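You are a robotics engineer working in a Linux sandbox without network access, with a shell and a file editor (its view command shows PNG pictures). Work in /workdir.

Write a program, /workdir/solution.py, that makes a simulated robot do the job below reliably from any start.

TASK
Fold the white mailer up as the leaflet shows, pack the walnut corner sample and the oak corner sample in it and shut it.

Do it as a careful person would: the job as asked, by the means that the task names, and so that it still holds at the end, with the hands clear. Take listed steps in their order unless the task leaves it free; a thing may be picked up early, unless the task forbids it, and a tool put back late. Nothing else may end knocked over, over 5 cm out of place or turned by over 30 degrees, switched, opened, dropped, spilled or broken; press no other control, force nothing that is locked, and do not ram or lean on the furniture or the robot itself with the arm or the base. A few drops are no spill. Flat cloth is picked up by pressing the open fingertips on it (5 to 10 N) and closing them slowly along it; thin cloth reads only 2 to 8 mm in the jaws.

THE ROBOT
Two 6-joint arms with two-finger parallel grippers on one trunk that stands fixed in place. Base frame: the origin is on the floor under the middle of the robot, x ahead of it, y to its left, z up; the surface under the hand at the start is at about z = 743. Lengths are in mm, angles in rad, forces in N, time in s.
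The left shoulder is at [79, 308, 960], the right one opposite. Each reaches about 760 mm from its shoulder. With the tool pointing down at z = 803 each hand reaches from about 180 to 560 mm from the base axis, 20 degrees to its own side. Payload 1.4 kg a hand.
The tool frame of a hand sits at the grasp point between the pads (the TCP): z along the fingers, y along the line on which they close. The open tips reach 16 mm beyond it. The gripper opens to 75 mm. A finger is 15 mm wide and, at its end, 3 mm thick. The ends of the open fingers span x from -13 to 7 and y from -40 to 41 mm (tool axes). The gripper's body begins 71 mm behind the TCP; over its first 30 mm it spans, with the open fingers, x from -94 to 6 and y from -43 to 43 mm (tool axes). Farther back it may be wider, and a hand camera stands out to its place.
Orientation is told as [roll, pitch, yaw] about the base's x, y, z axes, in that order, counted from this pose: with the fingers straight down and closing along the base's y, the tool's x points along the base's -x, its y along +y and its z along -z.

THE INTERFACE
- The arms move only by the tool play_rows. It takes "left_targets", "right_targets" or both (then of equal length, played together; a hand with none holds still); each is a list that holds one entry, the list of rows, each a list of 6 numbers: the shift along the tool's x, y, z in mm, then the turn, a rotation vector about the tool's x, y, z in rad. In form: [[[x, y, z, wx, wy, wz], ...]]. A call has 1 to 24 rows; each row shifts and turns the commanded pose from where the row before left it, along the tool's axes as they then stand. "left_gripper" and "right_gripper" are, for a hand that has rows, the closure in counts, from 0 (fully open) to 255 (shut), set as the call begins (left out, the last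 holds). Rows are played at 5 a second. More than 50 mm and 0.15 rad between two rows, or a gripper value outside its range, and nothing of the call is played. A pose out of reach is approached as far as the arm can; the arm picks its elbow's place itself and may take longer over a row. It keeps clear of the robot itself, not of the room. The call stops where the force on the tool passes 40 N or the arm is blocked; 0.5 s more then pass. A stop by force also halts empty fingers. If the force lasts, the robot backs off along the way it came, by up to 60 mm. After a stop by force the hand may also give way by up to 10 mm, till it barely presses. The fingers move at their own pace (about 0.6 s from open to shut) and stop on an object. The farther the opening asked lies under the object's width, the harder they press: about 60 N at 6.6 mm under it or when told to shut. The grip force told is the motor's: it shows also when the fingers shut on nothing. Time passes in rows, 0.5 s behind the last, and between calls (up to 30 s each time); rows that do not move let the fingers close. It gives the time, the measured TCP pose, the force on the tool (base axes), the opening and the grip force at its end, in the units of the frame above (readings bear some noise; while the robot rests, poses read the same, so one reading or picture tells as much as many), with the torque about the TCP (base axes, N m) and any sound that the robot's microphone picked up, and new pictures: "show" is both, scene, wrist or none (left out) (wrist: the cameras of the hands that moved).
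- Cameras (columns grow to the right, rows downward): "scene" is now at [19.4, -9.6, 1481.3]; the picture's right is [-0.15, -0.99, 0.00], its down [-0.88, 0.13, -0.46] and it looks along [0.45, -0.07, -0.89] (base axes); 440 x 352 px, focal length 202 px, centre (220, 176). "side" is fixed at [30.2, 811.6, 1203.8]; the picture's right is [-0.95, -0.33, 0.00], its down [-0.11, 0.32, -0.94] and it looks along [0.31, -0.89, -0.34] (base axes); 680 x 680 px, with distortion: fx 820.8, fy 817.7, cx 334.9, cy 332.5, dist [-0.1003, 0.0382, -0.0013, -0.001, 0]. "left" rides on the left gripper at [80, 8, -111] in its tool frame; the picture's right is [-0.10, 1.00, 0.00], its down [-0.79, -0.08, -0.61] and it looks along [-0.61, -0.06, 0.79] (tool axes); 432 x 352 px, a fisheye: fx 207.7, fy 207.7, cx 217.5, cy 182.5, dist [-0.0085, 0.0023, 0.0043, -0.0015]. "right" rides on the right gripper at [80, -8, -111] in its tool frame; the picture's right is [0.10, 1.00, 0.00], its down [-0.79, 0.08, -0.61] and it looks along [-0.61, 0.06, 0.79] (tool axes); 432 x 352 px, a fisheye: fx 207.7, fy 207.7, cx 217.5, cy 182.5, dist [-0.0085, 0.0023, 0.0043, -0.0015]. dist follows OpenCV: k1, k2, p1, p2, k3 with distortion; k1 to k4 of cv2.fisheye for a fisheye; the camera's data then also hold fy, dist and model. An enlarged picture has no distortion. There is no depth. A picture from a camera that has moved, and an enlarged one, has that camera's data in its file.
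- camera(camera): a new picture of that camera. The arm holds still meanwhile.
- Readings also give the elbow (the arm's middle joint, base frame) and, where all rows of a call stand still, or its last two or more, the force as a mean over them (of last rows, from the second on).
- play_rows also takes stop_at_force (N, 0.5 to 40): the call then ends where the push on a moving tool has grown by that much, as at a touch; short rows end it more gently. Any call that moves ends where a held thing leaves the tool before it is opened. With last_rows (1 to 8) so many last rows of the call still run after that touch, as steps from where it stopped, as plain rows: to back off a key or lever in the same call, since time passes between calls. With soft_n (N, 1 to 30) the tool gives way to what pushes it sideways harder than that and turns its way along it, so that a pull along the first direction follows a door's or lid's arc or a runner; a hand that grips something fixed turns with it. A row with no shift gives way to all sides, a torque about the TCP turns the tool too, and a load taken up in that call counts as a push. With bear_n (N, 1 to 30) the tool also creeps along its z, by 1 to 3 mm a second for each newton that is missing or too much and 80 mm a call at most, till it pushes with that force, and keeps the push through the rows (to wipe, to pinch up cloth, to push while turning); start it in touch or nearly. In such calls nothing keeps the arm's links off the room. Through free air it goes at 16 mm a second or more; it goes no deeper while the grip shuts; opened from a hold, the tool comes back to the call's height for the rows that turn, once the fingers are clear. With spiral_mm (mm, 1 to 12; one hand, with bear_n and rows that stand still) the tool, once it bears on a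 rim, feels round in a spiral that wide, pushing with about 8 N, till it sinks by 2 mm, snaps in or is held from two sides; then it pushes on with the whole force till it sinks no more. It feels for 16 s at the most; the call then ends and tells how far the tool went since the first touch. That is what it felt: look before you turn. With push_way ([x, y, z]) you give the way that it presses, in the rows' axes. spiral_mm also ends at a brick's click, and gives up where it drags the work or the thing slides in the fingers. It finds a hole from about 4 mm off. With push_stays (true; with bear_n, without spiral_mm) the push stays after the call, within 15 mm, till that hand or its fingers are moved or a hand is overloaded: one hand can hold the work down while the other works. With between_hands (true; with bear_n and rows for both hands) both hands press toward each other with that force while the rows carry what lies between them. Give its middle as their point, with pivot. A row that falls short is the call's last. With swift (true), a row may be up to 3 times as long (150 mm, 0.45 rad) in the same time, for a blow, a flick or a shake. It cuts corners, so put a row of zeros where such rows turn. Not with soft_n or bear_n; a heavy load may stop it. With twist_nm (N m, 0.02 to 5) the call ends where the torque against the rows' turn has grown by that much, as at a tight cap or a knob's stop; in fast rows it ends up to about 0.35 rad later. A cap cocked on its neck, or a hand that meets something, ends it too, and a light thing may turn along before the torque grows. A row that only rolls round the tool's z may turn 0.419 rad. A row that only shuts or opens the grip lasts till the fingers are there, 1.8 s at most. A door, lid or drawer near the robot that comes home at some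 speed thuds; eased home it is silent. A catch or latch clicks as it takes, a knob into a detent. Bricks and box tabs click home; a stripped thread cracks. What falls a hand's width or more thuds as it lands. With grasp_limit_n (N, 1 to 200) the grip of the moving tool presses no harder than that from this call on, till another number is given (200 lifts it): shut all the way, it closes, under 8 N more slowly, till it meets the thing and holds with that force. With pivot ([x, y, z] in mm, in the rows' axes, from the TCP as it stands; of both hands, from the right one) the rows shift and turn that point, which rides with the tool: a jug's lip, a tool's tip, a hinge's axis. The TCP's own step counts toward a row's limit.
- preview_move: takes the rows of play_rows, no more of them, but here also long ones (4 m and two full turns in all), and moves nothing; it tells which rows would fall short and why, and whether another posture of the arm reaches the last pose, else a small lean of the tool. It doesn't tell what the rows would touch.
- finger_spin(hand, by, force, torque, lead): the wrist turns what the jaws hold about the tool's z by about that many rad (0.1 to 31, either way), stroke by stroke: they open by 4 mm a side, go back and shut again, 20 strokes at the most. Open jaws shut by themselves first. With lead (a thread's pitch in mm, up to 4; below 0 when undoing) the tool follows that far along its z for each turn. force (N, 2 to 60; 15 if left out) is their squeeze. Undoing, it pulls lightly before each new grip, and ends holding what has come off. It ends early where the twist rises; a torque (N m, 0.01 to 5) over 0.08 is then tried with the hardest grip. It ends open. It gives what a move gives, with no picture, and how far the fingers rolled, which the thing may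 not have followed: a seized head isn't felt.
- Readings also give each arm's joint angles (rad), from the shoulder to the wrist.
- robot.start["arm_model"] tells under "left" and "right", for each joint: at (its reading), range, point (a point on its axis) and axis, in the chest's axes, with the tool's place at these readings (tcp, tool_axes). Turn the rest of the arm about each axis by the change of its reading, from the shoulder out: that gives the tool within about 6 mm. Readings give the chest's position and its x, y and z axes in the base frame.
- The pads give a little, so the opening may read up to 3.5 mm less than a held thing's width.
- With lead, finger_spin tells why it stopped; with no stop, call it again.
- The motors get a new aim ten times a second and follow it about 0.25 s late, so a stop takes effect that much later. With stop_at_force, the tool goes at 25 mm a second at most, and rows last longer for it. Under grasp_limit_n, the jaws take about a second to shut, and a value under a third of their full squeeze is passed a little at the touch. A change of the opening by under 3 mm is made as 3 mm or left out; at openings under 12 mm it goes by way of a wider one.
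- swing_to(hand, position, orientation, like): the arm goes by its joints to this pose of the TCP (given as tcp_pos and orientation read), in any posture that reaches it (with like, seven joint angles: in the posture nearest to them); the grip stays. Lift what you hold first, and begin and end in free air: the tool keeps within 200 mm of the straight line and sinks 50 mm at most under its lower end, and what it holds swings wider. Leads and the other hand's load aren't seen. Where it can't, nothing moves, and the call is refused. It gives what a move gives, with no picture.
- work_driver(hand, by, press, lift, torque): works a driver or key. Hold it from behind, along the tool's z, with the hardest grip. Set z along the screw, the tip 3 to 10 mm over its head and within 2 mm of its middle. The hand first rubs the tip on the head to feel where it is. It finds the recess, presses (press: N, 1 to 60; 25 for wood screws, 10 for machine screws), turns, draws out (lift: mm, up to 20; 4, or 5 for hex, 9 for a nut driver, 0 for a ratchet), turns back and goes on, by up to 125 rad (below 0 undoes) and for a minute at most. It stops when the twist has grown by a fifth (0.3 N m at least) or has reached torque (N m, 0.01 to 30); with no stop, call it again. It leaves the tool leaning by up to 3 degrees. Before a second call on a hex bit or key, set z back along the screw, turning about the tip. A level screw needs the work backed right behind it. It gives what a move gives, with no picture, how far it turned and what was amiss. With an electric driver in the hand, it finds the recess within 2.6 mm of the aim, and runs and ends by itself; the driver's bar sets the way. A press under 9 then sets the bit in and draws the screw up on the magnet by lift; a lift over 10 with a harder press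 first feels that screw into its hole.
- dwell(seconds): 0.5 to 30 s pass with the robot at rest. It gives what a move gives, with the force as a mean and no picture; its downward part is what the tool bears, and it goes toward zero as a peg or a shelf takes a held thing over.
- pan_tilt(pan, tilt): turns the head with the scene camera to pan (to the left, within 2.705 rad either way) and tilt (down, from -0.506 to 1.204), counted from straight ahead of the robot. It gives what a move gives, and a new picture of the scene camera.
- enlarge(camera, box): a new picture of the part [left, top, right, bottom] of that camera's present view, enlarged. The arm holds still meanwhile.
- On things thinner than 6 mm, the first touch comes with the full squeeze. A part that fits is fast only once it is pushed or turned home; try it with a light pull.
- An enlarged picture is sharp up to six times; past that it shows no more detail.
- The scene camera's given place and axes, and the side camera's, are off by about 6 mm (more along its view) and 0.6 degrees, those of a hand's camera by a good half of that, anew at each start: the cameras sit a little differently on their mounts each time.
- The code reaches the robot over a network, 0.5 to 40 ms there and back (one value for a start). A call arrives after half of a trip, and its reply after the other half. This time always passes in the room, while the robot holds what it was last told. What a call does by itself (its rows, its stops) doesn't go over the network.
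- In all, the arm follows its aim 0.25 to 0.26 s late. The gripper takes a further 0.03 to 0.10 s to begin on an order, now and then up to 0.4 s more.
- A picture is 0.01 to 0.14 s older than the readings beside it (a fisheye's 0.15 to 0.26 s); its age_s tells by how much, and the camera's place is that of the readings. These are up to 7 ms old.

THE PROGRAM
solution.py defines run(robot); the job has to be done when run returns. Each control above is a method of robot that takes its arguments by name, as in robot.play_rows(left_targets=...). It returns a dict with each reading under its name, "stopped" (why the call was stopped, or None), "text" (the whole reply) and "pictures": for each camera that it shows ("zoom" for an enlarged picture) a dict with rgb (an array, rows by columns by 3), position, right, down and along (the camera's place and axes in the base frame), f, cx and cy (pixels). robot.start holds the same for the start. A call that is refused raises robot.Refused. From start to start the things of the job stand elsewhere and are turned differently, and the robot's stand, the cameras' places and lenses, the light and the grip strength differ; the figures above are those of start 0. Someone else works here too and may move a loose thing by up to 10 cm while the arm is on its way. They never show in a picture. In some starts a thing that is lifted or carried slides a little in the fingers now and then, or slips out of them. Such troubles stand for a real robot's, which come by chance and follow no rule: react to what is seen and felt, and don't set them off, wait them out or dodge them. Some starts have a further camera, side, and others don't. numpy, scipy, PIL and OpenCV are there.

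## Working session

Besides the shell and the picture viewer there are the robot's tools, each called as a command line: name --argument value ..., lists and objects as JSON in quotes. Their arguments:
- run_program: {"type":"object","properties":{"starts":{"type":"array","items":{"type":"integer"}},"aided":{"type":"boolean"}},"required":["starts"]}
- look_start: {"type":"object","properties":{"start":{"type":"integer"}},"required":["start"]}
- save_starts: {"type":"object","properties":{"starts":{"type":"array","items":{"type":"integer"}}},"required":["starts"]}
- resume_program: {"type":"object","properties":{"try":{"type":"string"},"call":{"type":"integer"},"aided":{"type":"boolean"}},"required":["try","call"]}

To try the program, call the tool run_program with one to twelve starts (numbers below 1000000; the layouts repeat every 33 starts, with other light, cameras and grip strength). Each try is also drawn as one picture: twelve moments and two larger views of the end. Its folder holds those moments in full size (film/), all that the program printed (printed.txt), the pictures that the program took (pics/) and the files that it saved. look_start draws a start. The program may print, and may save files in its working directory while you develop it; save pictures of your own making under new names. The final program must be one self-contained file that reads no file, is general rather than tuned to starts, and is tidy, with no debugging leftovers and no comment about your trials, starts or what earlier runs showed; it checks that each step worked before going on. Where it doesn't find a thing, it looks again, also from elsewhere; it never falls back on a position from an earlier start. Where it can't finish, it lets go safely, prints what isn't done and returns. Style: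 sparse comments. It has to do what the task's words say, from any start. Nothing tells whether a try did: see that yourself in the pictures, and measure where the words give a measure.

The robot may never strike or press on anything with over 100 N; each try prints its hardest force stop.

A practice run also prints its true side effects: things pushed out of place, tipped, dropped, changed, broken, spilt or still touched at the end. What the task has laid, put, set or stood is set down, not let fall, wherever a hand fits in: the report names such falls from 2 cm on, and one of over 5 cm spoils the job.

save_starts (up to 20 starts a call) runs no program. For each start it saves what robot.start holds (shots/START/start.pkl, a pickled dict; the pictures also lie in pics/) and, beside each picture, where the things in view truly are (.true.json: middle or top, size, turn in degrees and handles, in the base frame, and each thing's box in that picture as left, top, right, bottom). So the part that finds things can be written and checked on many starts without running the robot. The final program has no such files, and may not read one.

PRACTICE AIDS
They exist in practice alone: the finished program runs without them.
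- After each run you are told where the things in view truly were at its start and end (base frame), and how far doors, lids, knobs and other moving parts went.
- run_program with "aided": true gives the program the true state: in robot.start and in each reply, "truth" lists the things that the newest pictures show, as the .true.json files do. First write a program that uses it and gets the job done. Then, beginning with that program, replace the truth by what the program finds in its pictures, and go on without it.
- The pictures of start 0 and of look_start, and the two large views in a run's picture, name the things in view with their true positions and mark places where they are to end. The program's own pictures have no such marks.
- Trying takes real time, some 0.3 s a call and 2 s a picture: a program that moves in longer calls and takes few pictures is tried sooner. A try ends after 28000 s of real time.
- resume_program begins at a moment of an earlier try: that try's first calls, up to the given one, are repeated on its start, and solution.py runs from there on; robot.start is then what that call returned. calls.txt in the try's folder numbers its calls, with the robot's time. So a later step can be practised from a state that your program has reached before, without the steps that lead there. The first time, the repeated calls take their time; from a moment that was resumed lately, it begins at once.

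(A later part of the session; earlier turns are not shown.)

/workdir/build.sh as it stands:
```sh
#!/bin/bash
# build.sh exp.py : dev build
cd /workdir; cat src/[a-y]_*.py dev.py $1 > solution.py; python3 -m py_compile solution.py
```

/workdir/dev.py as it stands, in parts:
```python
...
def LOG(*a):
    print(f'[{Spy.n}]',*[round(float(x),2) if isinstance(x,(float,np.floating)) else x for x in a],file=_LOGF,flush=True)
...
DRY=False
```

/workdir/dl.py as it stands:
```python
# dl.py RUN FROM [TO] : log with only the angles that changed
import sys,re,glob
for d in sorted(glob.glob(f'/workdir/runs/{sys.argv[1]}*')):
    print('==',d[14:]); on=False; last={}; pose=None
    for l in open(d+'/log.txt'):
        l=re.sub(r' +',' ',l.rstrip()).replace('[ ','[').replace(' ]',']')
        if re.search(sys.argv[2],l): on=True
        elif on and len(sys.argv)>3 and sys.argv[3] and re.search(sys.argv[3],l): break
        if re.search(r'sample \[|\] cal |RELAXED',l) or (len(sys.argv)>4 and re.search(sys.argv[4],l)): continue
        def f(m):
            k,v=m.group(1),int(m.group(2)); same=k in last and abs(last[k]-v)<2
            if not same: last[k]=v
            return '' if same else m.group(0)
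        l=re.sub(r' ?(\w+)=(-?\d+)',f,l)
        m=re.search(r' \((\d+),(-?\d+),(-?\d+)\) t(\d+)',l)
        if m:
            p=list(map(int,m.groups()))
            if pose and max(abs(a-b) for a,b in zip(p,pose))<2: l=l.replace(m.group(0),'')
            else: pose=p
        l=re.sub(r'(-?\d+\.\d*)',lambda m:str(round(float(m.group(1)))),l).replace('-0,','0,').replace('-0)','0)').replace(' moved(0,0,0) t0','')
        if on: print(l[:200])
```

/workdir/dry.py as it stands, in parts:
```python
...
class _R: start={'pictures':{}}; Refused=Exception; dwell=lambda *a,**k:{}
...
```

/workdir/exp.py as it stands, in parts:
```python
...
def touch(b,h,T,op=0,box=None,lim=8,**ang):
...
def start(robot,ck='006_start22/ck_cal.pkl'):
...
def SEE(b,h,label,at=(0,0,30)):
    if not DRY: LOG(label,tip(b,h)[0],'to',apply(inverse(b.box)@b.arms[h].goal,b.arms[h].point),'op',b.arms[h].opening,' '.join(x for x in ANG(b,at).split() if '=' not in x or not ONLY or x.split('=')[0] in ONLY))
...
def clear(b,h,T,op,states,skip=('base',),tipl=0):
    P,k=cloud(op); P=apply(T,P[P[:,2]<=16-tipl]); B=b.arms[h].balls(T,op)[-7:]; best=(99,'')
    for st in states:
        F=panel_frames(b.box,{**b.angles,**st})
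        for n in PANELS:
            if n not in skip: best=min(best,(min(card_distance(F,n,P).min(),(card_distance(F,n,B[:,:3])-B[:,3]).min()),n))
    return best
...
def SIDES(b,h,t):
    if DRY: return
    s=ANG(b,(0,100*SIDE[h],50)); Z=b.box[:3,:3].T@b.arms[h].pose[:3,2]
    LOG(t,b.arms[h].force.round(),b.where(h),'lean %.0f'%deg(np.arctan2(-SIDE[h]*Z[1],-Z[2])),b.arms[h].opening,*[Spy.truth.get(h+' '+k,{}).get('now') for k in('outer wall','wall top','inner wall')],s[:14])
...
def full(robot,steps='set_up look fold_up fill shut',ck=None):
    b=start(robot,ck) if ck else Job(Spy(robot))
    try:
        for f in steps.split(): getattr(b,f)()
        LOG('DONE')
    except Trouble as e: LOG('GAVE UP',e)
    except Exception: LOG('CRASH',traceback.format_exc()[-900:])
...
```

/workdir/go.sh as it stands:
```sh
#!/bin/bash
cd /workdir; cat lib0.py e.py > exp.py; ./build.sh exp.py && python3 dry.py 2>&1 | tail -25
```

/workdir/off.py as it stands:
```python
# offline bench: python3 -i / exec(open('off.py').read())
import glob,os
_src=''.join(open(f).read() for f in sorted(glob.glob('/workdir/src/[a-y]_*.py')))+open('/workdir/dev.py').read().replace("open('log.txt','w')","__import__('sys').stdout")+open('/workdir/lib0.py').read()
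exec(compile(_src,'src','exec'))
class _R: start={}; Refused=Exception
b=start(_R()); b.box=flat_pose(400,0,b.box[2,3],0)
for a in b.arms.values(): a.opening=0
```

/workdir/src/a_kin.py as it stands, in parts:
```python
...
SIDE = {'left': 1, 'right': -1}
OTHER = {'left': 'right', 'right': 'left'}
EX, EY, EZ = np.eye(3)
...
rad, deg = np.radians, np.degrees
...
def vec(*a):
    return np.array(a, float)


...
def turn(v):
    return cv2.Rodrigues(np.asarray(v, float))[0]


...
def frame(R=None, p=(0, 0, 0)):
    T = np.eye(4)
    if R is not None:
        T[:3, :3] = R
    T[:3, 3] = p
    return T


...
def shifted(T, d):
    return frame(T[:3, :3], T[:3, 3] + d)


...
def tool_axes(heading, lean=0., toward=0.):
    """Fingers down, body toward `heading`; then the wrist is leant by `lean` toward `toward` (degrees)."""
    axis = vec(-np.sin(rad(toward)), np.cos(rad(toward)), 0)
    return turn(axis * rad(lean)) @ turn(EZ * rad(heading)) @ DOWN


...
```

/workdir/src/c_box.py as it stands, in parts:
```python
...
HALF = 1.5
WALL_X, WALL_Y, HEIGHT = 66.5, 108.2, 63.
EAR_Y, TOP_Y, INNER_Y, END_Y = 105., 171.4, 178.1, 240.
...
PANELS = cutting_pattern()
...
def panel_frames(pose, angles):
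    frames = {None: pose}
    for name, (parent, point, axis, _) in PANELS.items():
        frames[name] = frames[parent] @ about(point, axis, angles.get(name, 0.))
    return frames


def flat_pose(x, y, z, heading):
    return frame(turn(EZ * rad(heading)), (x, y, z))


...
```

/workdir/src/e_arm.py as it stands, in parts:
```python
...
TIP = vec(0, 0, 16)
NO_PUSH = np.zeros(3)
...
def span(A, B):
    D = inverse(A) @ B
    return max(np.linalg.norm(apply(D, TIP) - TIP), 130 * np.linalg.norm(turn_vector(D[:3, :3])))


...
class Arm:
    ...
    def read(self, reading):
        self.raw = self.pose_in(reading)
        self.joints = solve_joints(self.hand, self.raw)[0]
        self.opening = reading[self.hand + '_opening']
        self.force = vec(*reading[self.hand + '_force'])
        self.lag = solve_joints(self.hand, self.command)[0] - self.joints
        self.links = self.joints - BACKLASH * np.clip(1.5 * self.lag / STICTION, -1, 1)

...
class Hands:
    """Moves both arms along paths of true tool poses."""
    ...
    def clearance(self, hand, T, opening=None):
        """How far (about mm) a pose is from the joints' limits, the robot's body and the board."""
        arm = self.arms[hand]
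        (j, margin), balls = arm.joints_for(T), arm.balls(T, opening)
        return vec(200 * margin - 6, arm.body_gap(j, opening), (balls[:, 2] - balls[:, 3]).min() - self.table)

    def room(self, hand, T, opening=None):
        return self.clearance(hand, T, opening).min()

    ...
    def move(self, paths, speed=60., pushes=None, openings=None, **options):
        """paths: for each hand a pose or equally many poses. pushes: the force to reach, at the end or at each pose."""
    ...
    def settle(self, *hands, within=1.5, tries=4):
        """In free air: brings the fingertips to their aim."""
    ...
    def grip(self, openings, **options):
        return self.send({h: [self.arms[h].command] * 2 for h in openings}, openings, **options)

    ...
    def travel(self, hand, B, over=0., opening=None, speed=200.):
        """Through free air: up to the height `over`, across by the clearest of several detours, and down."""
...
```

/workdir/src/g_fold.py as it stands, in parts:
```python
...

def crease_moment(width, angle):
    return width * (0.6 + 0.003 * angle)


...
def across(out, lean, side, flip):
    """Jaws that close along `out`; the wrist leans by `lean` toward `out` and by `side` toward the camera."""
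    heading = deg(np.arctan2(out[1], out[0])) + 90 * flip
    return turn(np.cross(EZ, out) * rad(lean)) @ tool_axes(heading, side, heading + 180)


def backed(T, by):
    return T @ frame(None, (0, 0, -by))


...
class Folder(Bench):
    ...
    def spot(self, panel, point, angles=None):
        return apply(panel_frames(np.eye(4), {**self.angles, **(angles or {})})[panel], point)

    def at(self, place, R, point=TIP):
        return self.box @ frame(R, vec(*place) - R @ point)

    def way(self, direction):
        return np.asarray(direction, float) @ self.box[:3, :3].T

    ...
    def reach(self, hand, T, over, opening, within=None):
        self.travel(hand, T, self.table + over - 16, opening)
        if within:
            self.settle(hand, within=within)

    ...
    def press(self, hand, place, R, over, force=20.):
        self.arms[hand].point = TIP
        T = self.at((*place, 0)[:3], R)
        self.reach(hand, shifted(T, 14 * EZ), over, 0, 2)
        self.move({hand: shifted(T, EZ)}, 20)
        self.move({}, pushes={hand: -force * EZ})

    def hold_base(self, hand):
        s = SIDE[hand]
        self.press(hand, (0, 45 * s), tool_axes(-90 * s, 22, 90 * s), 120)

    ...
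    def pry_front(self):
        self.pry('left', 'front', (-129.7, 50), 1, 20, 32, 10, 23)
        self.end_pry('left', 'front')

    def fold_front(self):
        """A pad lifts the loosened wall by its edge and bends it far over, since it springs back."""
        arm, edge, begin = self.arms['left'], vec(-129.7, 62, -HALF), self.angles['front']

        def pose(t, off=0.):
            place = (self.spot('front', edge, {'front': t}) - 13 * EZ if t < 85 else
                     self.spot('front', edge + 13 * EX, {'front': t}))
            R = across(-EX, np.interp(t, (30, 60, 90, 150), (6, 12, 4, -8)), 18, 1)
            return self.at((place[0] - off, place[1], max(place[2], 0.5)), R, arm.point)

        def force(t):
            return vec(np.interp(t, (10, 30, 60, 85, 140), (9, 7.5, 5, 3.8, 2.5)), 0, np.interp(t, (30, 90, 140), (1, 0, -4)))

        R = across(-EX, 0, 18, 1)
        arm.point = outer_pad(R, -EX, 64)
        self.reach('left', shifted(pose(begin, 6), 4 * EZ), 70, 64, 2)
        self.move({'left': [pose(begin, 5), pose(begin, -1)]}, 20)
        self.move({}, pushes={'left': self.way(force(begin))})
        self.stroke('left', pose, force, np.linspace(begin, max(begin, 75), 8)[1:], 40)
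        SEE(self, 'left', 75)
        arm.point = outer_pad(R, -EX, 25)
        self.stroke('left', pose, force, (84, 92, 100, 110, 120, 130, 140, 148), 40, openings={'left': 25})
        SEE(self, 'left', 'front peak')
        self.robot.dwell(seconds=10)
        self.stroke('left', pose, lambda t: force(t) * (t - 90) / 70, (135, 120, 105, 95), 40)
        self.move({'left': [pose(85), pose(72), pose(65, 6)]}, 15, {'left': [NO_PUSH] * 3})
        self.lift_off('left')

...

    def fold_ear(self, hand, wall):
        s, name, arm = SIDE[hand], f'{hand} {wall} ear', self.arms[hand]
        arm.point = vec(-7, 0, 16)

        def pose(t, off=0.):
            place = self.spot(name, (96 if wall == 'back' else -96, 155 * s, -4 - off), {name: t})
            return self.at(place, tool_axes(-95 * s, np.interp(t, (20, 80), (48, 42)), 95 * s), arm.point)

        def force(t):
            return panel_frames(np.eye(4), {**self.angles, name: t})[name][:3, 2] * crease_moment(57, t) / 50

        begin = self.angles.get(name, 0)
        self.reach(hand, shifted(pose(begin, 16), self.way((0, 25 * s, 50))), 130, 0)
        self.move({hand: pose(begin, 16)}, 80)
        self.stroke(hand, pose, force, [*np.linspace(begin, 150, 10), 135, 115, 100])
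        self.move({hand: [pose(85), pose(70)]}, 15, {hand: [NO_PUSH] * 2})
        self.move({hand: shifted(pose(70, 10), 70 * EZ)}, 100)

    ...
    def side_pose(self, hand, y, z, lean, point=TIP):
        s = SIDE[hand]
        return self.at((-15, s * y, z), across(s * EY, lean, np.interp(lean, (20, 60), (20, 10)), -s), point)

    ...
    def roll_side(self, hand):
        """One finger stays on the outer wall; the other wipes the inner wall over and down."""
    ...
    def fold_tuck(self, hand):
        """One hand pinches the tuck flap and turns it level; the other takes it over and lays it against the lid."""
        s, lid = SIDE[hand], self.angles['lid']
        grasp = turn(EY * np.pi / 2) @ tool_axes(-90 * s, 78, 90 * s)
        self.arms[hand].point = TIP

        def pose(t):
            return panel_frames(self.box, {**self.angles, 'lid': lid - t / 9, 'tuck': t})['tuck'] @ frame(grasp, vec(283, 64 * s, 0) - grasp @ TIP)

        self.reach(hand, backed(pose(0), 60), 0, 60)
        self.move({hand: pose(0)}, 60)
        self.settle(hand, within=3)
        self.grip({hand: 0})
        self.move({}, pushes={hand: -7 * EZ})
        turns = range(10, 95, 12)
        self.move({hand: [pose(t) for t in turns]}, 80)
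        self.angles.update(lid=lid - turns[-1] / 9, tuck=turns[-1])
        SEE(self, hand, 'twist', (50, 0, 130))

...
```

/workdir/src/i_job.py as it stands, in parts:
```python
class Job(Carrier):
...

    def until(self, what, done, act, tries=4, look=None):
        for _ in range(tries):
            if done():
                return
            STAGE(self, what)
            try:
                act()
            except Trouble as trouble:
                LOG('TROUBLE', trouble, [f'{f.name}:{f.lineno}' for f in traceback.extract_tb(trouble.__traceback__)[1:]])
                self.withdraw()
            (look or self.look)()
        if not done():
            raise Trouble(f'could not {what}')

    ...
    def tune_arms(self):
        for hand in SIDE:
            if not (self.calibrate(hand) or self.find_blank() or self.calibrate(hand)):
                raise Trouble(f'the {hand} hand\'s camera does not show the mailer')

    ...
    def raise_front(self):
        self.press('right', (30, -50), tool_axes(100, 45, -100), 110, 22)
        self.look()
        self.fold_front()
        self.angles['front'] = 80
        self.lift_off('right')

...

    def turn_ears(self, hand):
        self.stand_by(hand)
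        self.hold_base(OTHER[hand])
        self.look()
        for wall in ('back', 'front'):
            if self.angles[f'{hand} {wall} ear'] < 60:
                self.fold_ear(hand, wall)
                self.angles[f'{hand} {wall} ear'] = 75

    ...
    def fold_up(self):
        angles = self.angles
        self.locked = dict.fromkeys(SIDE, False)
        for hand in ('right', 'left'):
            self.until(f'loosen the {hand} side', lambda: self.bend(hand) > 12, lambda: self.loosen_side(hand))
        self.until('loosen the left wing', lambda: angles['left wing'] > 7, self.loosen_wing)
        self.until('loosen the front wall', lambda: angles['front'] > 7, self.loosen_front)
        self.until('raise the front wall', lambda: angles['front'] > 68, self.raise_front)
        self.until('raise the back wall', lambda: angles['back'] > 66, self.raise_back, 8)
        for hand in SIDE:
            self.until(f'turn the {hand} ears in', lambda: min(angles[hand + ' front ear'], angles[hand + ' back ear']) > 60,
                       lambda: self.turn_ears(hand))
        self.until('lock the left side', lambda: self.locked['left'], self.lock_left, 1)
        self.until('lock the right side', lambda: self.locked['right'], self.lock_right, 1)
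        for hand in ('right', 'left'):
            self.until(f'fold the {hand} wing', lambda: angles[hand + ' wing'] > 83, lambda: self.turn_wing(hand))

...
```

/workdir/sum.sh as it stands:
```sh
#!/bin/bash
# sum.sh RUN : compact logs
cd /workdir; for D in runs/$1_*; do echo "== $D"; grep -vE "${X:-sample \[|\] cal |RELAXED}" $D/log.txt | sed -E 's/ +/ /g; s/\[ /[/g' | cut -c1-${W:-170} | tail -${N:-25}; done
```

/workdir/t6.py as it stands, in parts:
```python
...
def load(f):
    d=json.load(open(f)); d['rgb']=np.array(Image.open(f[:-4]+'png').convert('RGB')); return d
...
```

View /workdir/runs/101_start0/film.png

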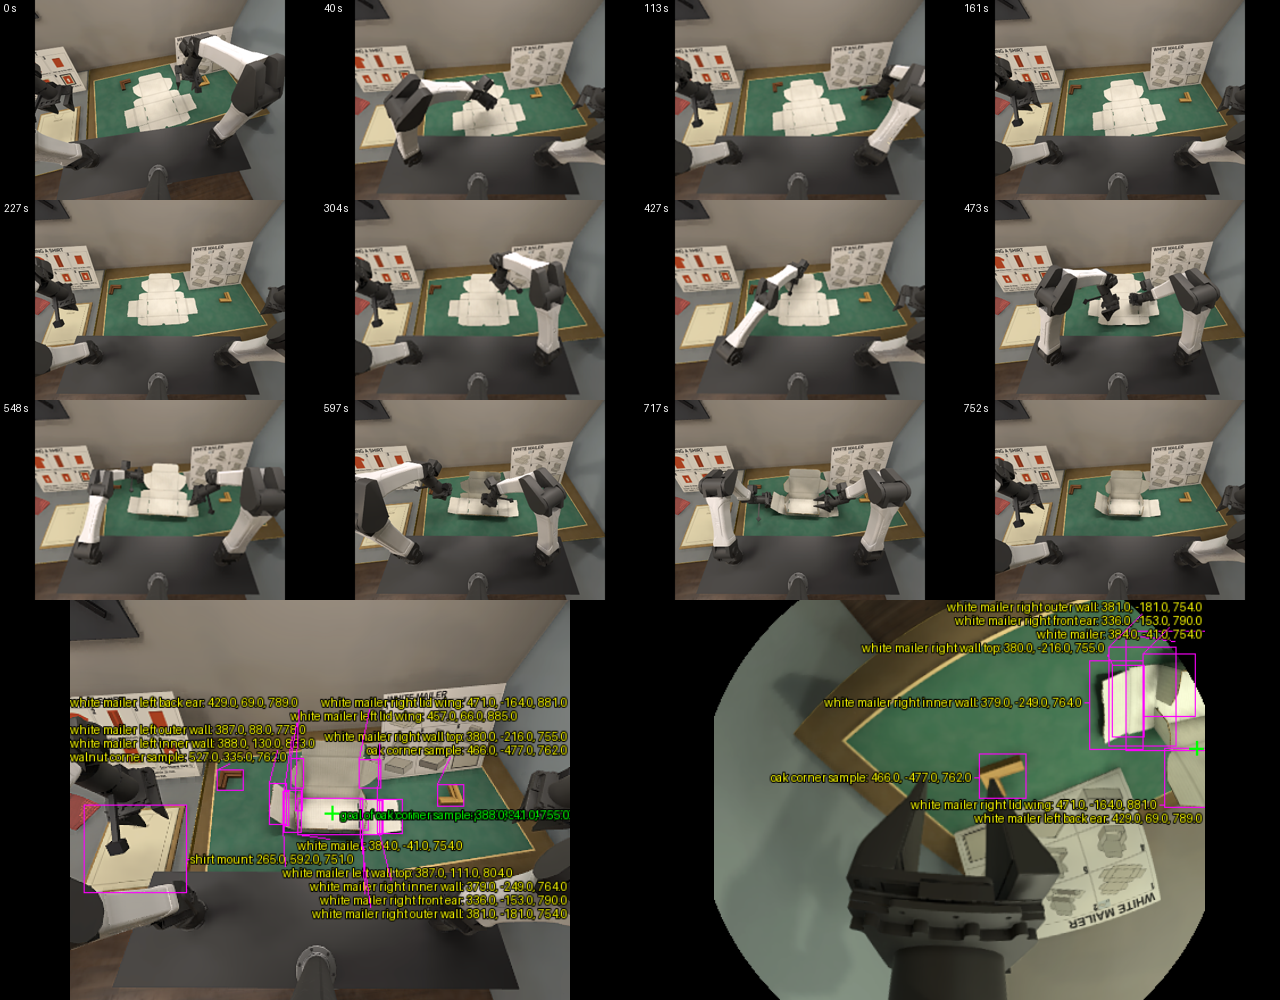

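```bash
cd /workdir && cat > e.py <<'E'
def run(robot):
    if DRY: return
    b=start(robot,'101_start3/ck_442.pkl' if robot.start['time']<700 else '101_start1/ck_540.pkl'); hand=L
    LOG(robot.start['time'])
    globals()['SEE']=lambda *a:None
    b.roll_side(L); SIDES(b,L,'rolled')
    out=b.way((0,1,0))
    for k in range(2):
        b.move({hand:b.side_pose(hand,97,13,-8)},20,{hand:2*out},{hand:34})
        r=b.move({hand:b.side_pose(hand,103,14,-3)},20,{hand:3*out},{hand:0},grasp_limit_n=200); SIDES(b,L,'squeezed %.0f'%r['left_grasp_force'])
        b.move({hand:b.side_pose(hand,106,12,0)},20,{hand:7*out-10*EZ}); SIDES(b,L,'pre')
        b.grip({hand:12}); SIDES(b,L,'12')
        b.move({},pushes={hand:14*out-20*EZ}); SIDES(b,L,'hard')
        b.move({},pushes={hand:3*out-20*EZ}); SIDES(b,L,'soft')
        b.move({},pushes={hand:-3*out-10*EZ}); SIDES(b,L,'in')
        b.move({hand:b.side_pose(hand,100,16,0)},40,{hand:NO_PUSH},{hand:30}); SIDES(b,L,'open')
E
./go.sh; grep -E "^ *(442|540) " runs/101_start3/calls.txt runs/101_start1/calls.txt | cut -c1-80
```

```text
dry ok
runs/101_start3/calls.txt:442 679.1 s camera
runs/101_start1/calls.txt:442 730.9 s play_rows
runs/101_start1/calls.txt:540 831.1 s camera
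```

resume_program --try "101_start3" --call 442 --aided true

```text
start 3: the program ran to its end; ended at 717 s after 42 calls; force stops 0; side effects: sample mailer left inner is still touched; sample mailer right front ear is still touched; sample mailer right back ear is still touched; picture: runs/102_start3/film.png
truly, at the start (base frame, mm): white mailer middle [444.0, -123.0, 746.0], turned -95.0 degrees; walnut corner sample middle [709.0, 222.0, 754.0], turned -22.0 degrees; white mailer inside top [448.0, -124.0, 747.0], turned -95.0 degrees; oak corner sample middle [451.0, -505.0, 754.0], turned -139.0 degrees; white mailer right front ear middle [336.0, -249.0, 746.0], turned to -0.0 degrees (shut 90.0, open 0.0); white mailer front wall middle [347.0, -115.0, 746.0], turned to 0.0 degrees (shut 90.0, open 0.0); white mailer right outer wall middle [431.0, -263.0, 746.0], turned to 0.0 degrees (shut 90.0, open 0.0); white mailer right wall top middle [428.0, -298.0, 746.0], turned to -0.0 degrees (shut 90.0, open 0.0); white mailer right inner wall middle [425.0, -332.0, 746.0], turned to -0.0 degrees (shut 90.0, open 0.0); white mailer right back ear middle [528.0, -266.0, 746.0], turned to 0.0 degrees (shut 90.0, open 0.0); white mailer back wall middle [542.0, -132.0, 746.0], turned to 0.0 degrees (shut 90.0, open 0.0); packing work board middle [550.0, -233.0, 740.0], turned -95.0 degrees; white mailer left front ear middle [360.0, 20.0, 746.0], turned to -0.0 degrees (shut 90.0, open 0.0); shirt mount middle [562.0, 532.0, 743.0], turned -101.0 degrees; white mailer left outer wall middle [457.0, 16.0, 746.0], turned to 0.0 degrees (shut 90.0, open 0.0); white mailer left wall top middle [460.0, 51.0, 746.0], turned to -0.0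 degrees (shut 90.0, open 0.0)
truly, at the end (base frame, mm): white mailer middle [425.0, -11.0, 746.0], turned -87.0 degrees; walnut corner sample middle [312.0, -419.0, 754.0], turned 0.0 degrees; white mailer inside top [429.0, -10.0, 747.0], turned -87.0 degrees; oak corner sample middle [451.0, -505.0, 754.0], turned -139.0 degrees; white mailer left front ear middle [383.0, 92.0, 775.0], turned to 89.7 degrees (shut 90.0, open 0.0); white mailer left outer wall middle [419.0, 98.0, 778.0], turned to 90.1 degrees (shut 90.0, open 0.0); white mailer left inner wall middle [419.0, 83.0, 784.0], turned to 111.6 degrees (shut 90.0, open 0.0); white mailer left wall top middle [419.0, 95.0, 811.0], turned to 50.8 degrees (shut 90.0, open 0.0); white mailer right back ear middle [472.0, -94.0, 776.0], turned to 130.3 degrees (shut 90.0, open 0.0); white mailer left back ear middle [455.0, 96.0, 775.0], turned to 89.7 degrees (shut 90.0, open 0.0); white mailer right front ear middle [389.0, -102.0, 775.0], turned to 122.0 degrees (shut 90.0, open 0.0); white mailer back wall middle [490.0, -7.0, 778.0], turned to 91.3 degrees (shut 90.0, open 0.0); white mailer front wall middle [359.0, -14.0, 777.0], turned to 91.4 degrees (shut 90.0, open 0.0); white mailer lid middle [490.0, -7.0, 874.0], turned to -1.5 degrees (shut 90.0, open 0.0); white mailer right outer wall middle [432.0, -150.0, 746.0], turned to 0.8 degrees (shut 90.0, open 0.0); white mailer right lid wing middle [497.0, -127.0, 875.0], turned to 0.0 degrees (shut 90.0, open 0.0)
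truly, parts that move: white mailer right front ear turns from 90 (shut) to 0 (open) degrees: -0 at the start, -5.4 to 122 on the way, 122 at the end; white mailer front wall turns from 90 (shut) to 0 (open) degrees: 0 at the start, 0 to 137.4 on the way, 91.4 at the end; white mailer right outer wall turns from 90 (shut) to 0 (open) degrees: 0 at the start, 0 to 0.9 on the way, 0.8 at the end; white mailer right wall top turns from 90 (shut) to 0 (open) degrees: -0 at the start, -0.5 to 0.9 on the way, 0.9 at the end; white mailer right inner wall turns from 90 (shut) to 0 (open) degrees: -0 at the start, -0.1 to 44.4 on the way, 17.4 at the end; white mailer right back ear turns from 90 (shut) to 0 (open) degrees: 0 at the start, -9.3 to 130.5 on the way, 130.3 at the end; white mailer back wall turns from 90 (shut) to 0 (open) degrees: 0 at the start, 0 to 91.9 on the way, 91.3 at the end; white mailer left front ear turns from 90 (shut) to 0 (open) degrees: -0 at the start, -5.4 to 114.7 on the way, 89.7 at the end
```

```bash
cd /workdir && ./sum.sh 102
```

```text
== runs/102_start3
[442] 679.1
[451] STOPPED stopped in row 6 (left hand): the held thing left the tool; the comman [0.3, 0.0, 1.5] [2.0, -0.4, 0.7]
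[454] rolled [-5. 4. 3.] [-17.2 91.5 16.4] lean 11 33.8 89.3 26.8 125.0 (425,-10,3) t0
[457] squeezed 52 [5. -5. -2.] [-15.2 104. 15.4] lean -3 8.5 90.5 55.3 124.0 (425,-10,3) t1
[459] pre [6. -12. 5.] [-16.8 106.8 11.8] lean -0 8.2 90.5 56.6 122.8 (425,-10,3) t0
[461] 12 [3. -10. 2.] [-19. 108.3 9. ] lean 0 13.0 90.5 57.5 121.9 (425,-10,3) t0
[463] hard [2. -15. 10.] [-22.3 113.1 5. ] lean -0 13.6 90.5 58.4 121.1 (425,-10,3) t0
[465] soft [3. -5. 7.] [-25.6 107.3 0.4] lean 1 12.7 90.5 58.9 120.6 (425,-10,3) t0
[467] in [3. -1. 1.] [-23.6 103.6 2. ] lean 2 12.2 90.4 59.0 120.0 (425,-10,3) t0
[469] open [-0. 0. -4.] [-22. 95.8 11. ] lean 2 30.4 90.1 49.4 111.7 (425,-10,3) t0
[472] squeezed 52 [4. -6. -2.] [-16.4 103.8 15.1] lean -3 8.5 90.5 55.8 123.6 (425,-11,3) t1
[474] pre [5. -13. 5.] [-17.7 106.6 11.1] lean -0 8.2 90.5 56.8 122.6 (425,-11,3) t0
[476] 12 [4. -11. 1.] [-20.2 108.5 8.6] lean 0 13.0 90.5 57.9 121.6 (425,-11,3) t0
[478] hard [3. -14. 10.] [-23.7 113.1 4.4] lean -0 13.7 90.5 58.7 120.8 (425,-11,3) t0
[480] soft [2. -6. 6.] [-26.2 107.1 0.3] lean 1 12.7 90.4 59.1 120.4 (425,-11,3) t0
[482] in [4. -0. 0.] [-23.5 104.3 2. ] lean 2 12.2 90.4 59.2 119.9 (425,-11,3) t0
[484] open [-0. 1. -4.] [-21.8 96.8 10.7] lean 1 30.4 90.1 50.8 111.6 (425,-11,3) t0
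```

```bash
cd /workdir && cat dry.py
```

```text
# dry run of solution.py: ideal arms, prints tight spots
import sys,traceback
src=open('/workdir/solution.py').read().replace("open('log.txt','w')","open('/dev/null','w')")
exec(compile(src,'/workdir/solution.py','exec'))
DRY=True
class _R: start={'pictures':{}}; Refused=Exception; dwell=lambda *a,**k:{}
LOG=lambda *a:print(*a) if a[0] in('CROWDED','TROUBLE') else None
SNAP=TRACK=CHECK=lambda *a,**k:None
TRUE=ANG=lambda *a,**k:''
def _send(s,poses,openings=None,**k):
    for h,P in poses.items():
        a=s.arms[h]; B=a.balls(a.pose_at(solve_joints(h,P[-1])[0])); d=(slab_distance(B[:,:3])-B[:,3]).min()
        if d<22: print('CMD slab %.0f'%d,h,[f'{f.name}:{f.lineno}' for f in traceback.extract_stack()[1:-3]])
    for h,P in poses.items(): a=s.arms[h]; a.command=P[-1]; a.joints=a.links=a.aim.copy()
    for h,o in (openings or {}).items(): s.arms[h].opening=o if o!=35 else 60
    return {'left_grasp_force':0,'right_grasp_force':0,'text':'','stopped':None}
Hands.send=_send; Hands.settle=lambda *a,**k:None
_re=Hands.reachable; _seen=[]
def re_(s,h,T):
    P=_re(s,h,T); _seen.append((h,deg(turn_vector((inverse(T)@P)[:3,:3])),P)); return P
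Hands.reachable=re_
_move=Hands.move
def mv(s,*a,**k):
    _seen.clear(); g0={h:s.arms[h].goal for h in SIDE}; out=_move(s,*a,**k)
    P={h:[T for g,_,T in _seen if g==h] for h in SIDE}; n=max(map(len,P.values()))
    g=min(gap(*[s.arms[h].balls(P[h][i] if P[h] else g0[h]) for h in SIDE]) for i in range(n))
    h,w,T=max(_seen,key=lambda x:np.linalg.norm(x[1]))
    if np.linalg.norm(w)>4 or g<30: print('TIGHT',[f'{f.name}:{f.lineno}' for f in traceback.extract_stack()[1:-1]][-3:],h,'relax',w.round(),'gap %.0f'%g,apply(inverse(s.box)@T,TIP).round())
    return out
Hands.move=mv
run(_R()); print('dry ok')
```

```bash
cd /workdir && python3 - <<'E'
s=open('dry.py').read()
s=s.replace("    return out\nHands.move=mv","""    if len(sys.argv)>1:
        key='>'.join(f.name for f in traceback.extract_stack()[1:-1] if f.name not in('until','<lambda>','fold_up','<module>','full','reach','stroke'))
        for h in SIDE:
            for T in P[h]:
                for x in touch(s,h,T,s.arms[h].opening,lim=LIM).replace(' ear','ear').split():
                    k,d=x.split(':')
                    if re.search(PAT,k) and int(d)<HITS.setdefault((key,h),{}).get(k,99): HITS[key,h][k]=int(d)
    return out
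HITS={}; LIM=10; PAT='(palm|neck|cam|arm)/|/(lid|tuck|.wing)'
Hands.move=mv""")
s=s.replace("run(_R()); print('dry ok')","""if len(sys.argv)>1:
    b=start(_R(),sys.argv[1]+'.pkl'); exec(sys.argv[2])
    for k,v in HITS.items(): print(*k,' '.join(f'{a}:{d}' for a,d in v.items()))
else: run(_R())
print('dry ok')""")
open('dry.py','w').write(s)
E
python3 dry.py 101_start0/ck_366 "b.angles['back']=72; b.turn_ears(L); b.turn_ears(R); b.lock_left()"
```

```text
turn_ears>fold_ear left palm/Lwing:0
turn_ears>fold_ear right palm/Rwing:7
lock_left>lift_side>raise_side left palm/Linner:-1
lock_left>raise_side left palm/Linner:-1
lock_left>roll_side left palm/Lwing:-1 palm/Linner:-1 neck/Linner:0
lock_left>squeeze_side left palm/Lwing:8
lock_left>squeeze_side>lift_off left palm/Lwing:8
dry ok
```

```bash
cd /workdir && cat > t8.py <<'E'
exec(open('off.py').read())
b.angles.update({'front':76,'back':84,'left wing':14,'left inner':14,'right inner':14})
boxes=[flat_pose(385,-28,b.box[2,3],-3),flat_pose(410,100,b.box[2,3],4)]
res=[]
for hd,ln,tw in itertools.product((-80,-95,-110,-125),(30,45,55),(95,110,125,140)):
    b.box=boxes[0]; R_=tool_axes(hd,ln,tw); pt=vec(-7,0,16); name='left back ear'
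    c=min(clear(b,L,b.at(b.spot(name,(96,155,-4),{name:t}),R_,pt),0,[{name:t-8,'left front ear':fe} for fe in (0,)],tipl=15) for t in (8,30,60,90,120,145))
    rm=99
    for B in boxes:
        b.box=B
        for h,s in SIDE.items():
            n=h+' back ear'; rm=min(rm,*[b.room(h,b.at(b.spot(n,(96,155*s,-4),{n:t}),tool_axes(hd*s,ln,tw*s),pt),0) for t in (0,60,145)])
    res.append((round(c[0],1),c[1],round(rm),hd,ln,tw))
for r in sorted(res)[::-1][:14]: print(*r)
E
python3 t8.py
```

```text
0.6 left back ear 14 -110 55 140
-0.2 left back ear -34 -125 55 110
-0.6 left back ear 24 -95 55 140
-0.8 left back ear 56 -110 45 140
-0.8 left back ear 43 -80 45 125
-0.8 left back ear 11 -125 45 140
-0.9 left back ear 52 -95 45 125
-0.9 left back ear 50 -110 45 125
-0.9 left back ear 38 -80 45 110
-1.0 left back ear 64 -95 45 140
-1.0 left back ear 7 -125 30 140
-1.0 left back ear -28 -125 45 110
-1.1 left back ear 87 -95 30 125
-1.1 left back ear 51 -110 30 125
```

```bash
cd /workdir && sed -i "s/for fe in (0,)\],tipl=15)/for fe in (0,)],skip=('base',name))/; s/for r in sorted(res)\[::-1\]\[:14\]: print(\*r)/for r in sorted(res)[::-1]:\n    if r[4]==45: print(*r)/" t8.py && python3 t8.py
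```

```text
21.7 left outer 50 -110 45 125
21.5 left outer 64 -95 45 140
19.2 front -4 -125 45 125
17.4 front 56 -110 45 140
14.5 left wing -28 -125 45 110
12.9 left wing 52 -95 45 125
11.5 left wing 52 -80 45 140
8.6 left wing 27 -110 45 110
5.9 front 11 -125 45 140
3.9 left wing 38 -80 45 110
1.0 left wing 43 -80 45 125
0.8 left wing -53 -125 45 95
0.2 left wing 37 -80 45 95
-0.6 left wing 43 -95 45 110
-1.2 left wing 2 -110 45 95
-1.3 left wing 38 -95 45 95
```

```bash
cd /workdir && python3 - <<'E'
p='src/g_fold.py'; s=open(p).read()
a=s.index("ROLL = "); b=s.index("def crease_moment")
s=s[:a]+'''# The finger keeps sliding toward the wall's end, so that its friction folds the upper crease rather than the inner one.
ROLL = ((3, 18, 13, 36, 3, 1), (15, 30, 15, 34, 6, 3), (35, 35, 18, 32, 5.5, 5), (60, 35, 22, 32, 4, 6.5),
        (85, 35, 27, 32, 3, 7), (100, 38, 33, 30, 2, 7), (100, 45, 40, 24, 2, 5), (92, 58, 50, 14, 1, 3))


'''+s[b:]
s=s.replace("""            return self.at(place, tool_axes(-95 * s, np.interp(t, (20, 80), (48, 42)), 95 * s), arm.point)""",
"""            toward = np.interp(t, (0, 60), (108, 132)) if wall == 'back' else 95
            return self.at(place, tool_axes(-(71 + toward / 4) * s, np.interp(t, (20, 80), (50, 44)), toward * s), arm.point)""")
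s=s.replace("    def fold_ear(self",'''    def pinch_pose(self, hand, panel, point, angles):
        """The jaws on both faces of a flap of the raised lid, coming from the side."""
        s, self.arms[hand].point = SIDE[hand], TIP
        R = turn(EY * np.pi / 2) @ tool_axes(-90 * s, 78, 90 * s)
        return panel_frames(self.box, {**self.angles, **angles})[panel] @ frame(R, vec(*point, 0) - R @ TIP)

    def pinch(self, hand, T):
        self.reach(hand, backed(T, 60), 0, 60)
        self.move({hand: T}, 60)
        self.settle(hand, within=3)
        self.grip({hand: 0})

    def straighten_wing(self, hand):
        """A wing that leans inward would catch the side wall."""
        panel = hand + ' wing'
        bent, back, flat = (self.pinch_pose(hand, panel, (210, 122 * SIDE[hand]), {panel: t}) for t in (self.angles[panel], -17, -4))
        self.pinch(hand, bent)
        self.move({hand: back}, 40)
        SEE(self, hand, 'wing back', (50, 0, 130))
        self.move({hand: flat}, 40, openings={hand: 40})
        self.move({hand: backed(flat, 60)}, 80)

    def fold_ear(self''')
a=s.index("        s, lid = SIDE[hand], self.angles['lid']\n        grasp"); b=s.index("        self.move({}, pushes={hand: -7 * EZ})\n        turns")
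s=s[:a]+'''        lid = self.angles['lid']

        def pose(t):
            return self.pinch_pose(hand, 'tuck', (283, 64 * SIDE[hand]), {'lid': lid - t / 9, 'tuck': t})

        self.pinch(hand, pose(0))
'''+s[b:]
open(p,'w').write(s)
p='src/i_job.py'; s=open(p).read()
s=s.replace("    def turn_ears(self",'''    def flatten_wing(self, hand):
        self.hold_base(OTHER[hand])
        self.look()
        self.straighten_wing(hand)
        self.angles[hand + ' wing'] = -2

    def turn_ears(self''')
s=s.replace("        for hand in SIDE:\n            self.until(f'turn the","        self.until('flatten the left wing', lambda: angles['left wing'] < 6, lambda: self.flatten_wing('left'))\n        for hand in SIDE:\n            self.until(f'turn the")
open(p,'w').write(s)
p='src/g_fold.py'; s=open(p).read()
s=s.replace("""        T = self.at((*place, 0)[:3], R)
""","""        T = self.at((*place, 0)[:3], R)
        if self.arms[hand].push.any() and span(T, self.arms[hand].goal) < 10:
            return
""")
open(p,'w').write(s)
E
cat > t8.py <<'E'
exec(open('off.py').read())
b.angles.update({'front':90,'back':92,'left wing':0,'left outer':90,'left back ear':90,'left front ear':90})
boxes=[flat_pose(385,-28,b.box[2,3],-3),flat_pose(410,100,b.box[2,3],4),flat_pose(360,-10,b.box[2,3],-5)]
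def jaws(hand,X,side,top,inner,along,height):
    s=SIDE[hand]; an={hand+' outer':90,hand+' top':top,hand+' inner':inner}
    tips=b.spot(hand+' inner',(0,s*(INNER_Y+along),-HALF),an),vec(0,s*(WALL_Y+HALF),height); sp,m=tips[0]-tips[1],np.mean(tips,0); lean=deg(np.arctan2(sp[2],-s*sp[1]))
    return b.at((X,m[1],m[2]),across(s*EY,lean,np.interp(lean,(20,60),(20,side)),-s)),np.linalg.norm(sp),an,lean
for X,side in ((-15,10),(-20,15),(-20,20),(-25,15)):
    print(X,side)
    for row in ROLL:
        b.box=boxes[0]; T,op,an,lean=jaws(L,X,side,*row[:4]); c=clear(b,L,T,op,[an],skip=('base','left inner','left outer','left top','left back ear','left front ear')); c2=clear(b,L,T,op,[an],skip=[k for k in PANELS if k!='left top'])
        rm=[]
        for B in boxes:
            b.box=B
            for h in SIDE: T,op,_,_=jaws(h,X,side,*row[:4]); rm.append(b.clearance(h,T,op))
        if X==-15 or row in ROLL[::3]: print('  ',row[:2],'lean %.0f op %.0f'%(lean,op),'%.0f'%c[0],c[1],'top %.0f'%c2[0],np.min(rm,0).round())
E
python3 t8.py; cat > e.py <<'E'
def run(robot):
    full(robot,'fold_up shut','006_start22/ck_cal.pkl') if DRY else full(robot)
E
./go.sh; python3 dry.py 101_start0/ck_366 "b.angles['back']=82; b.flatten_wing(L); b.turn_ears(L); b.turn_ears(R)"
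```

```text
-15 10
   (3, 18) lean 84 op 47 34 left wing top 11 [-18.   8.  24.]
   (15, 30) lean 75 op 49 30 left wing top 12 [45.  9. 36.]
   (35, 35) lean 64 op 49 19 left wing top 13 [84. 11. 51.]
   (60, 35) lean 49 op 45 2 left wing top 13 [91.  9. 72.]
   (85, 35) lean 31 op 38 10 left wing top 13 [104.   5.  91.]
   (100, 38) lean 15 op 32 16 tuck top 9 [128.   3. 100.]
   (100, 45) lean 11 op 33 10 tuck top 7 [138.   4.  97.]
   (92, 58) lean 11 op 35 10 tuck top 9 [137.   4.  88.]
-20 15
   (3, 18) lean 84 op 47 39 front top 11 [-66.  -6.  23.]
   (60, 35) lean 49 op 45 14 left wing top 13 [73. -2. 71.]
   (100, 45) lean 11 op 33 15 tuck top 7 [135.  -1.  97.]
-20 20
   (3, 18) lean 84 op 47 38 front top 11 [-101.  -14.   23.]
   (60, 35) lean 49 op 45 21 left wing top 13 [61. -8. 70.]
   (100, 45) lean 11 op 33 15 tuck top 7 [135.  -1.  97.]
-25 15
   (3, 18) lean 84 op 47 34 front top 11 [-72. -11.  23.]
   (60, 35) lean 49 op 45 19 left wing top 13 [69. -7. 71.]
   (100, 45) lean 11 op 33 20 front top 7 [132.  -6.  97.]
TIGHT ['<lambda>:1859', 'flatten_wing:1779', 'straighten_wing:1222'] left relax [-6.  7.  0.] gap 190 [103. 121. 139.]
TIGHT ['turn_ears:1788', 'fold_ear:1242', 'stroke:1069'] left relax [0. 0. 0.] gap 29 [ 86. 160.  22.]
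TIGHT ['turn_ears:1788', 'fold_ear:1242', 'stroke:1069'] right relax [0. 0. 0.] gap 29 [  86. -160.   22.]
CROWDED left 816.9880907917424 ['lock_right', 'press', 'reach']
CROWDED left 272.7264178765206 ['back_lid', 'press', 'reach']
CROWDED right 602.4435152052879 ['back_lid', 'press', 'reach']
dry ok
TIGHT ['<module>:1', 'flatten_wing:1779', 'straighten_wing:1222'] left relax [-9.  8.  1.] gap 182 [ 93. 121. 141.]
TIGHT ['<module>:1', 'flatten_wing:1779', 'straighten_wing:1225'] left relax [-4.  4.  0.] gap 208 [ 93. 180. 154.]
TIGHT ['turn_ears:1788', 'fold_ear:1242', 'stroke:1069'] left relax [0. 0. 0.] gap 28 [ 85. 160.  23.]
TIGHT ['turn_ears:1788', 'fold_ear:1242', 'stroke:1069'] right relax [0. 0. 0.] gap 28 [  85. -160.   23.]
flatten_wing>hold_base>press>travel right arm/tuck:9
flatten_wing>hold_base>press right arm/lid:7 arm/tuck:7
flatten_wing>straighten_wing left tip/Lwing:-1 fing/Lwing:6
turn_ears>fold_ear left palm/Lwing:6
turn_ears>stand_by right arm/lid:7 arm/tuck:7
turn_ears>stand_by>travel right arm/tuck:9
turn_ears>hold_base>press>travel left arm/tuck:9
turn_ears>hold_base>press left arm/lid:7 arm/tuck:7
turn_ears>fold_ear right palm/Rwing:7
dry ok
```

```bash
cd /workdir && python3 - <<'E'
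p='src/g_fold.py'; s=open(p).read()
s=s.replace("self.at((-15, s * y, z), across(s * EY, lean, np.interp(lean, (20, 60), (20, 10)), -s), point)","self.at((-18, s * y, z), across(s * EY, lean, np.interp(lean, (20, 50, 75), (20, 16, 8)), -s), point)")
s=s.replace("def pinch_pose(self, hand, panel, point, angles):","def pinch_pose(self, hand, panel, point, lean, angles):").replace("tool_axes(-90 * s, 78, 90 * s)","tool_axes(-90 * s, lean, 90 * s)")
s=s.replace("(210, 122 * SIDE[hand]), {panel: t})","(205, 122 * SIDE[hand]), 60, {panel: t})").replace("(283, 64 * SIDE[hand]), {","(283, 64 * SIDE[hand]), 78, {")
s=s.replace("np.interp(t, (0, 60), (108, 132))","np.interp(t, (0, 40), (108, 132))").replace("np.interp(t, (20, 80), (50, 44))","np.interp(t, (20, 80), (55, 44))").replace("(0, 45 * s), tool_axes","(0, 52 * s), tool_axes")
open(p,'w').write(s)
E
cat > e.py <<'E'
def run(robot):
    if DRY: return full(robot,'fold_up shut','006_start22/ck_cal.pkl')
    again(robot,'fold_up fill shut')
E
cat >> lib0.py <<'E'
def again(robot,steps):
    full(robot,steps,find_ck(robot))
def find_ck(robot):
    import glob
    for d in sorted(glob.glob('/workdir/runs/*'))[::-1]:
        try: calls=[l.split() for l in open(d+'/calls.txt')]
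        except OSError: continue
        for c in calls[::-1]:
            if c[0].isdigit() and abs(float(c[1])-robot.start['time'])<.35 and glob.glob(f'{d}/ck_{c[0]}.pkl'):
                A=pickle.load(open(f'{d}/ck_{c[0]}.pkl','rb'))[1]['arms']
                if 'left_tcp_pos' not in robot.start or all(np.linalg.norm(A[h]['raw'][:3,3]-robot.start[h+'_tcp_pos'])<3 for h in SIDE): LOG('FROM',d,c[0]); return f'{d[14:]}/ck_{c[0]}.pkl'
E
./go.sh; python3 dry.py 101_start0/ck_366 "b.angles['back']=82; b.flatten_wing(L); b.turn_ears(L)"
```

```text
CROWDED left 816.9880907917424 ['lock_right', 'press', 'reach']
CROWDED left 272.7264178765206 ['back_lid', 'press', 'reach']
CROWDED right 602.4435152052879 ['back_lid', 'press', 'reach']
dry ok
TIGHT ['<module>:1', 'flatten_wing:1779', 'straighten_wing:1222'] left relax [-6.  3.  0.] gap 160 [ 92. 121. 136.]
flatten_wing>hold_base>press>travel right arm/tuck:8
flatten_wing>hold_base>press right arm/lid:6 arm/tuck:6
flatten_wing>straighten_wing left tip/Lwing:-1 fing/Lwing:2
dry ok
```

```bash
cd /workdir && python3 - <<'E'
p='src/g_fold.py'; s=open(p).read()
s=s.replace("""        self.reach('left', shifted(pose(begin, 6), 4 * EZ), 70, 64, 2)
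        self.move({'left': [pose(begin, 5), pose(begin, -1)]}, 20)""","""        self.reach('left', shifted(pose(begin, 8), 20 * EZ), 70, 64, 2)
        self.move({'left': [pose(begin, 8), pose(begin, -1)]}, 25)""").replace("1, 20, 32, 10, 23)","1, 20, 32, 9, 21)")
open(p,'w').write(s)
p='src/i_job.py'; s=open(p).read()
s=s.replace("tool_axes(100, 45, -100), 110, 22)","tool_axes(100, 45, -100), 110, 26)").replace("act, tries=4,","act, tries=6,").replace("self.raise_back, 8)","self.raise_back)")
open(p,'w').write(s)
E
./go.sh | tail -1
```

```text
dry ok
```

resume_program --try "101_start3" --call 310 --aided true

```text
start 3: the program ran to its end; ended at 733 s after 190 calls; force stops 0; side effects: none; picture: runs/103_start3/film.png
truly, at the start (base frame, mm): white mailer middle [444.0, -123.0, 746.0], turned -95.0 degrees; walnut corner sample middle [709.0, 222.0, 754.0], turned -22.0 degrees; white mailer inside top [448.0, -124.0, 747.0], turned -95.0 degrees; oak corner sample middle [451.0, -505.0, 754.0], turned -139.0 degrees; white mailer right front ear middle [336.0, -249.0, 746.0], turned to -0.0 degrees (shut 90.0, open 0.0); white mailer front wall middle [347.0, -115.0, 746.0], turned to 0.0 degrees (shut 90.0, open 0.0); white mailer right outer wall middle [431.0, -263.0, 746.0], turned to 0.0 degrees (shut 90.0, open 0.0); white mailer right wall top middle [428.0, -298.0, 746.0], turned to -0.0 degrees (shut 90.0, open 0.0); white mailer right inner wall middle [425.0, -332.0, 746.0], turned to -0.0 degrees (shut 90.0, open 0.0); white mailer right back ear middle [528.0, -266.0, 746.0], turned to 0.0 degrees (shut 90.0, open 0.0); white mailer back wall middle [542.0, -132.0, 746.0], turned to 0.0 degrees (shut 90.0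, open 0.0); packing work board middle [550.0, -233.0, 740.0], turned -95.0 degrees; white mailer left front ear middle [360.0, 20.0, 746.0], turned to -0.0 degrees (shut 90.0, open 0.0); shirt mount middle [562.0, 532.0, 743.0], turned -101.0 degrees; white mailer left outer wall middle [457.0, 16.0, 746.0], turned to 0.0 degrees (shut 90.0, open 0.0); white mailer left wall top middle [460.0, 51.0, 746.0], turned to -0.0 degrees (shut 90.0, open 0.0)
truly, at the end (base frame, mm): white mailer middle [425.0, -11.0, 746.0], turned -87.0 degrees; walnut corner sample middle [312.0, -419.0, 754.0], turned 0.0 degrees; white mailer inside top [429.0, -11.0, 747.0], turned -87.0 degrees; oak corner sample middle [451.0, -505.0, 754.0], turned -139.0 degrees; white mailer left inner wall middle [419.0, 109.0, 816.0], turned to 60.4 degrees (shut 90.0, open 0.0); white mailer left wall top middle [417.0, 137.0, 798.0], turned to 42.0 degrees (shut 90.0, open 0.0); white mailer left front ear middle [378.0, 97.0, 780.0], turned to 80.6 degrees (shut 90.0, open 0.0); white mailer left outer wall middle [419.0, 117.0, 771.0], turned to 51.0 degrees (shut 90.0, open 0.0); white mailer left back ear middle [462.0, 101.0, 780.0], turned to 80.0 degrees (shut 90.0, open 0.0); white mailer left lid wing middle [507.0, 114.0, 874.0], turned to -1.1 degrees (shut 90.0, open 0.0); white mailer right front ear middle [389.0, -127.0, 780.0], turned to 73.2 degrees (shut 90.0, open 0.0); white mailer right back ear middle [474.0, -122.0, 780.0], turned to 72.8 degrees (shut 90.0, open 0.0); white mailer lid middle [513.0, -6.0, 872.0], turned to -0.7 degrees (shut 90.0, open 0.0); white mailer right lid wing middle [519.0, -127.0, 874.0], turned to 0.0 degrees (shut 90.0, open 0.0); white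 mailer front wall middle [354.0, -15.0, 777.0], turned to 81.7 degrees (shut 90.0, open 0.0); white mailer back wall middle [497.0, -7.0, 777.0], turned to 80.9 degrees (shut 90.0, open 0.0)
truly, parts that move: white mailer right front ear turns from 90 (shut) to 0 (open) degrees: -0 at the start, -5.4 to 125.9 on the way, 73.2 at the end; white mailer front wall turns from 90 (shut) to 0 (open) degrees: 0 at the start, 0 to 137.4 on the way, 81.7 at the end; white mailer right outer wall turns from 90 (shut) to 0 (open) degrees: 0 at the start, 0 to 0.9 on the way, 0.7 at the end; white mailer right wall top turns from 90 (shut) to 0 (open) degrees: -0 at the start, -0.5 to 0.9 on the way, 0.9 at the end; white mailer right inner wall turns from 90 (shut) to 0 (open) degrees: -0 at the start, -0.1 to 44.4 on the way, 17.4 at the end; white mailer right back ear turns from 90 (shut) to 0 (open) degrees: 0 at the start, -9.3 to 136.3 on the way, 72.8 at the end; white mailer back wall turns from 90 (shut) to 0 (open) degrees: 0 at the start, 0 to 90.7 on the way, 80.9 at the end; white mailer left front ear turns from 90 (shut) to 0 (open) degrees: -0 at the start, -5.4 to 115.3 on the way, 80.6 at the end
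```

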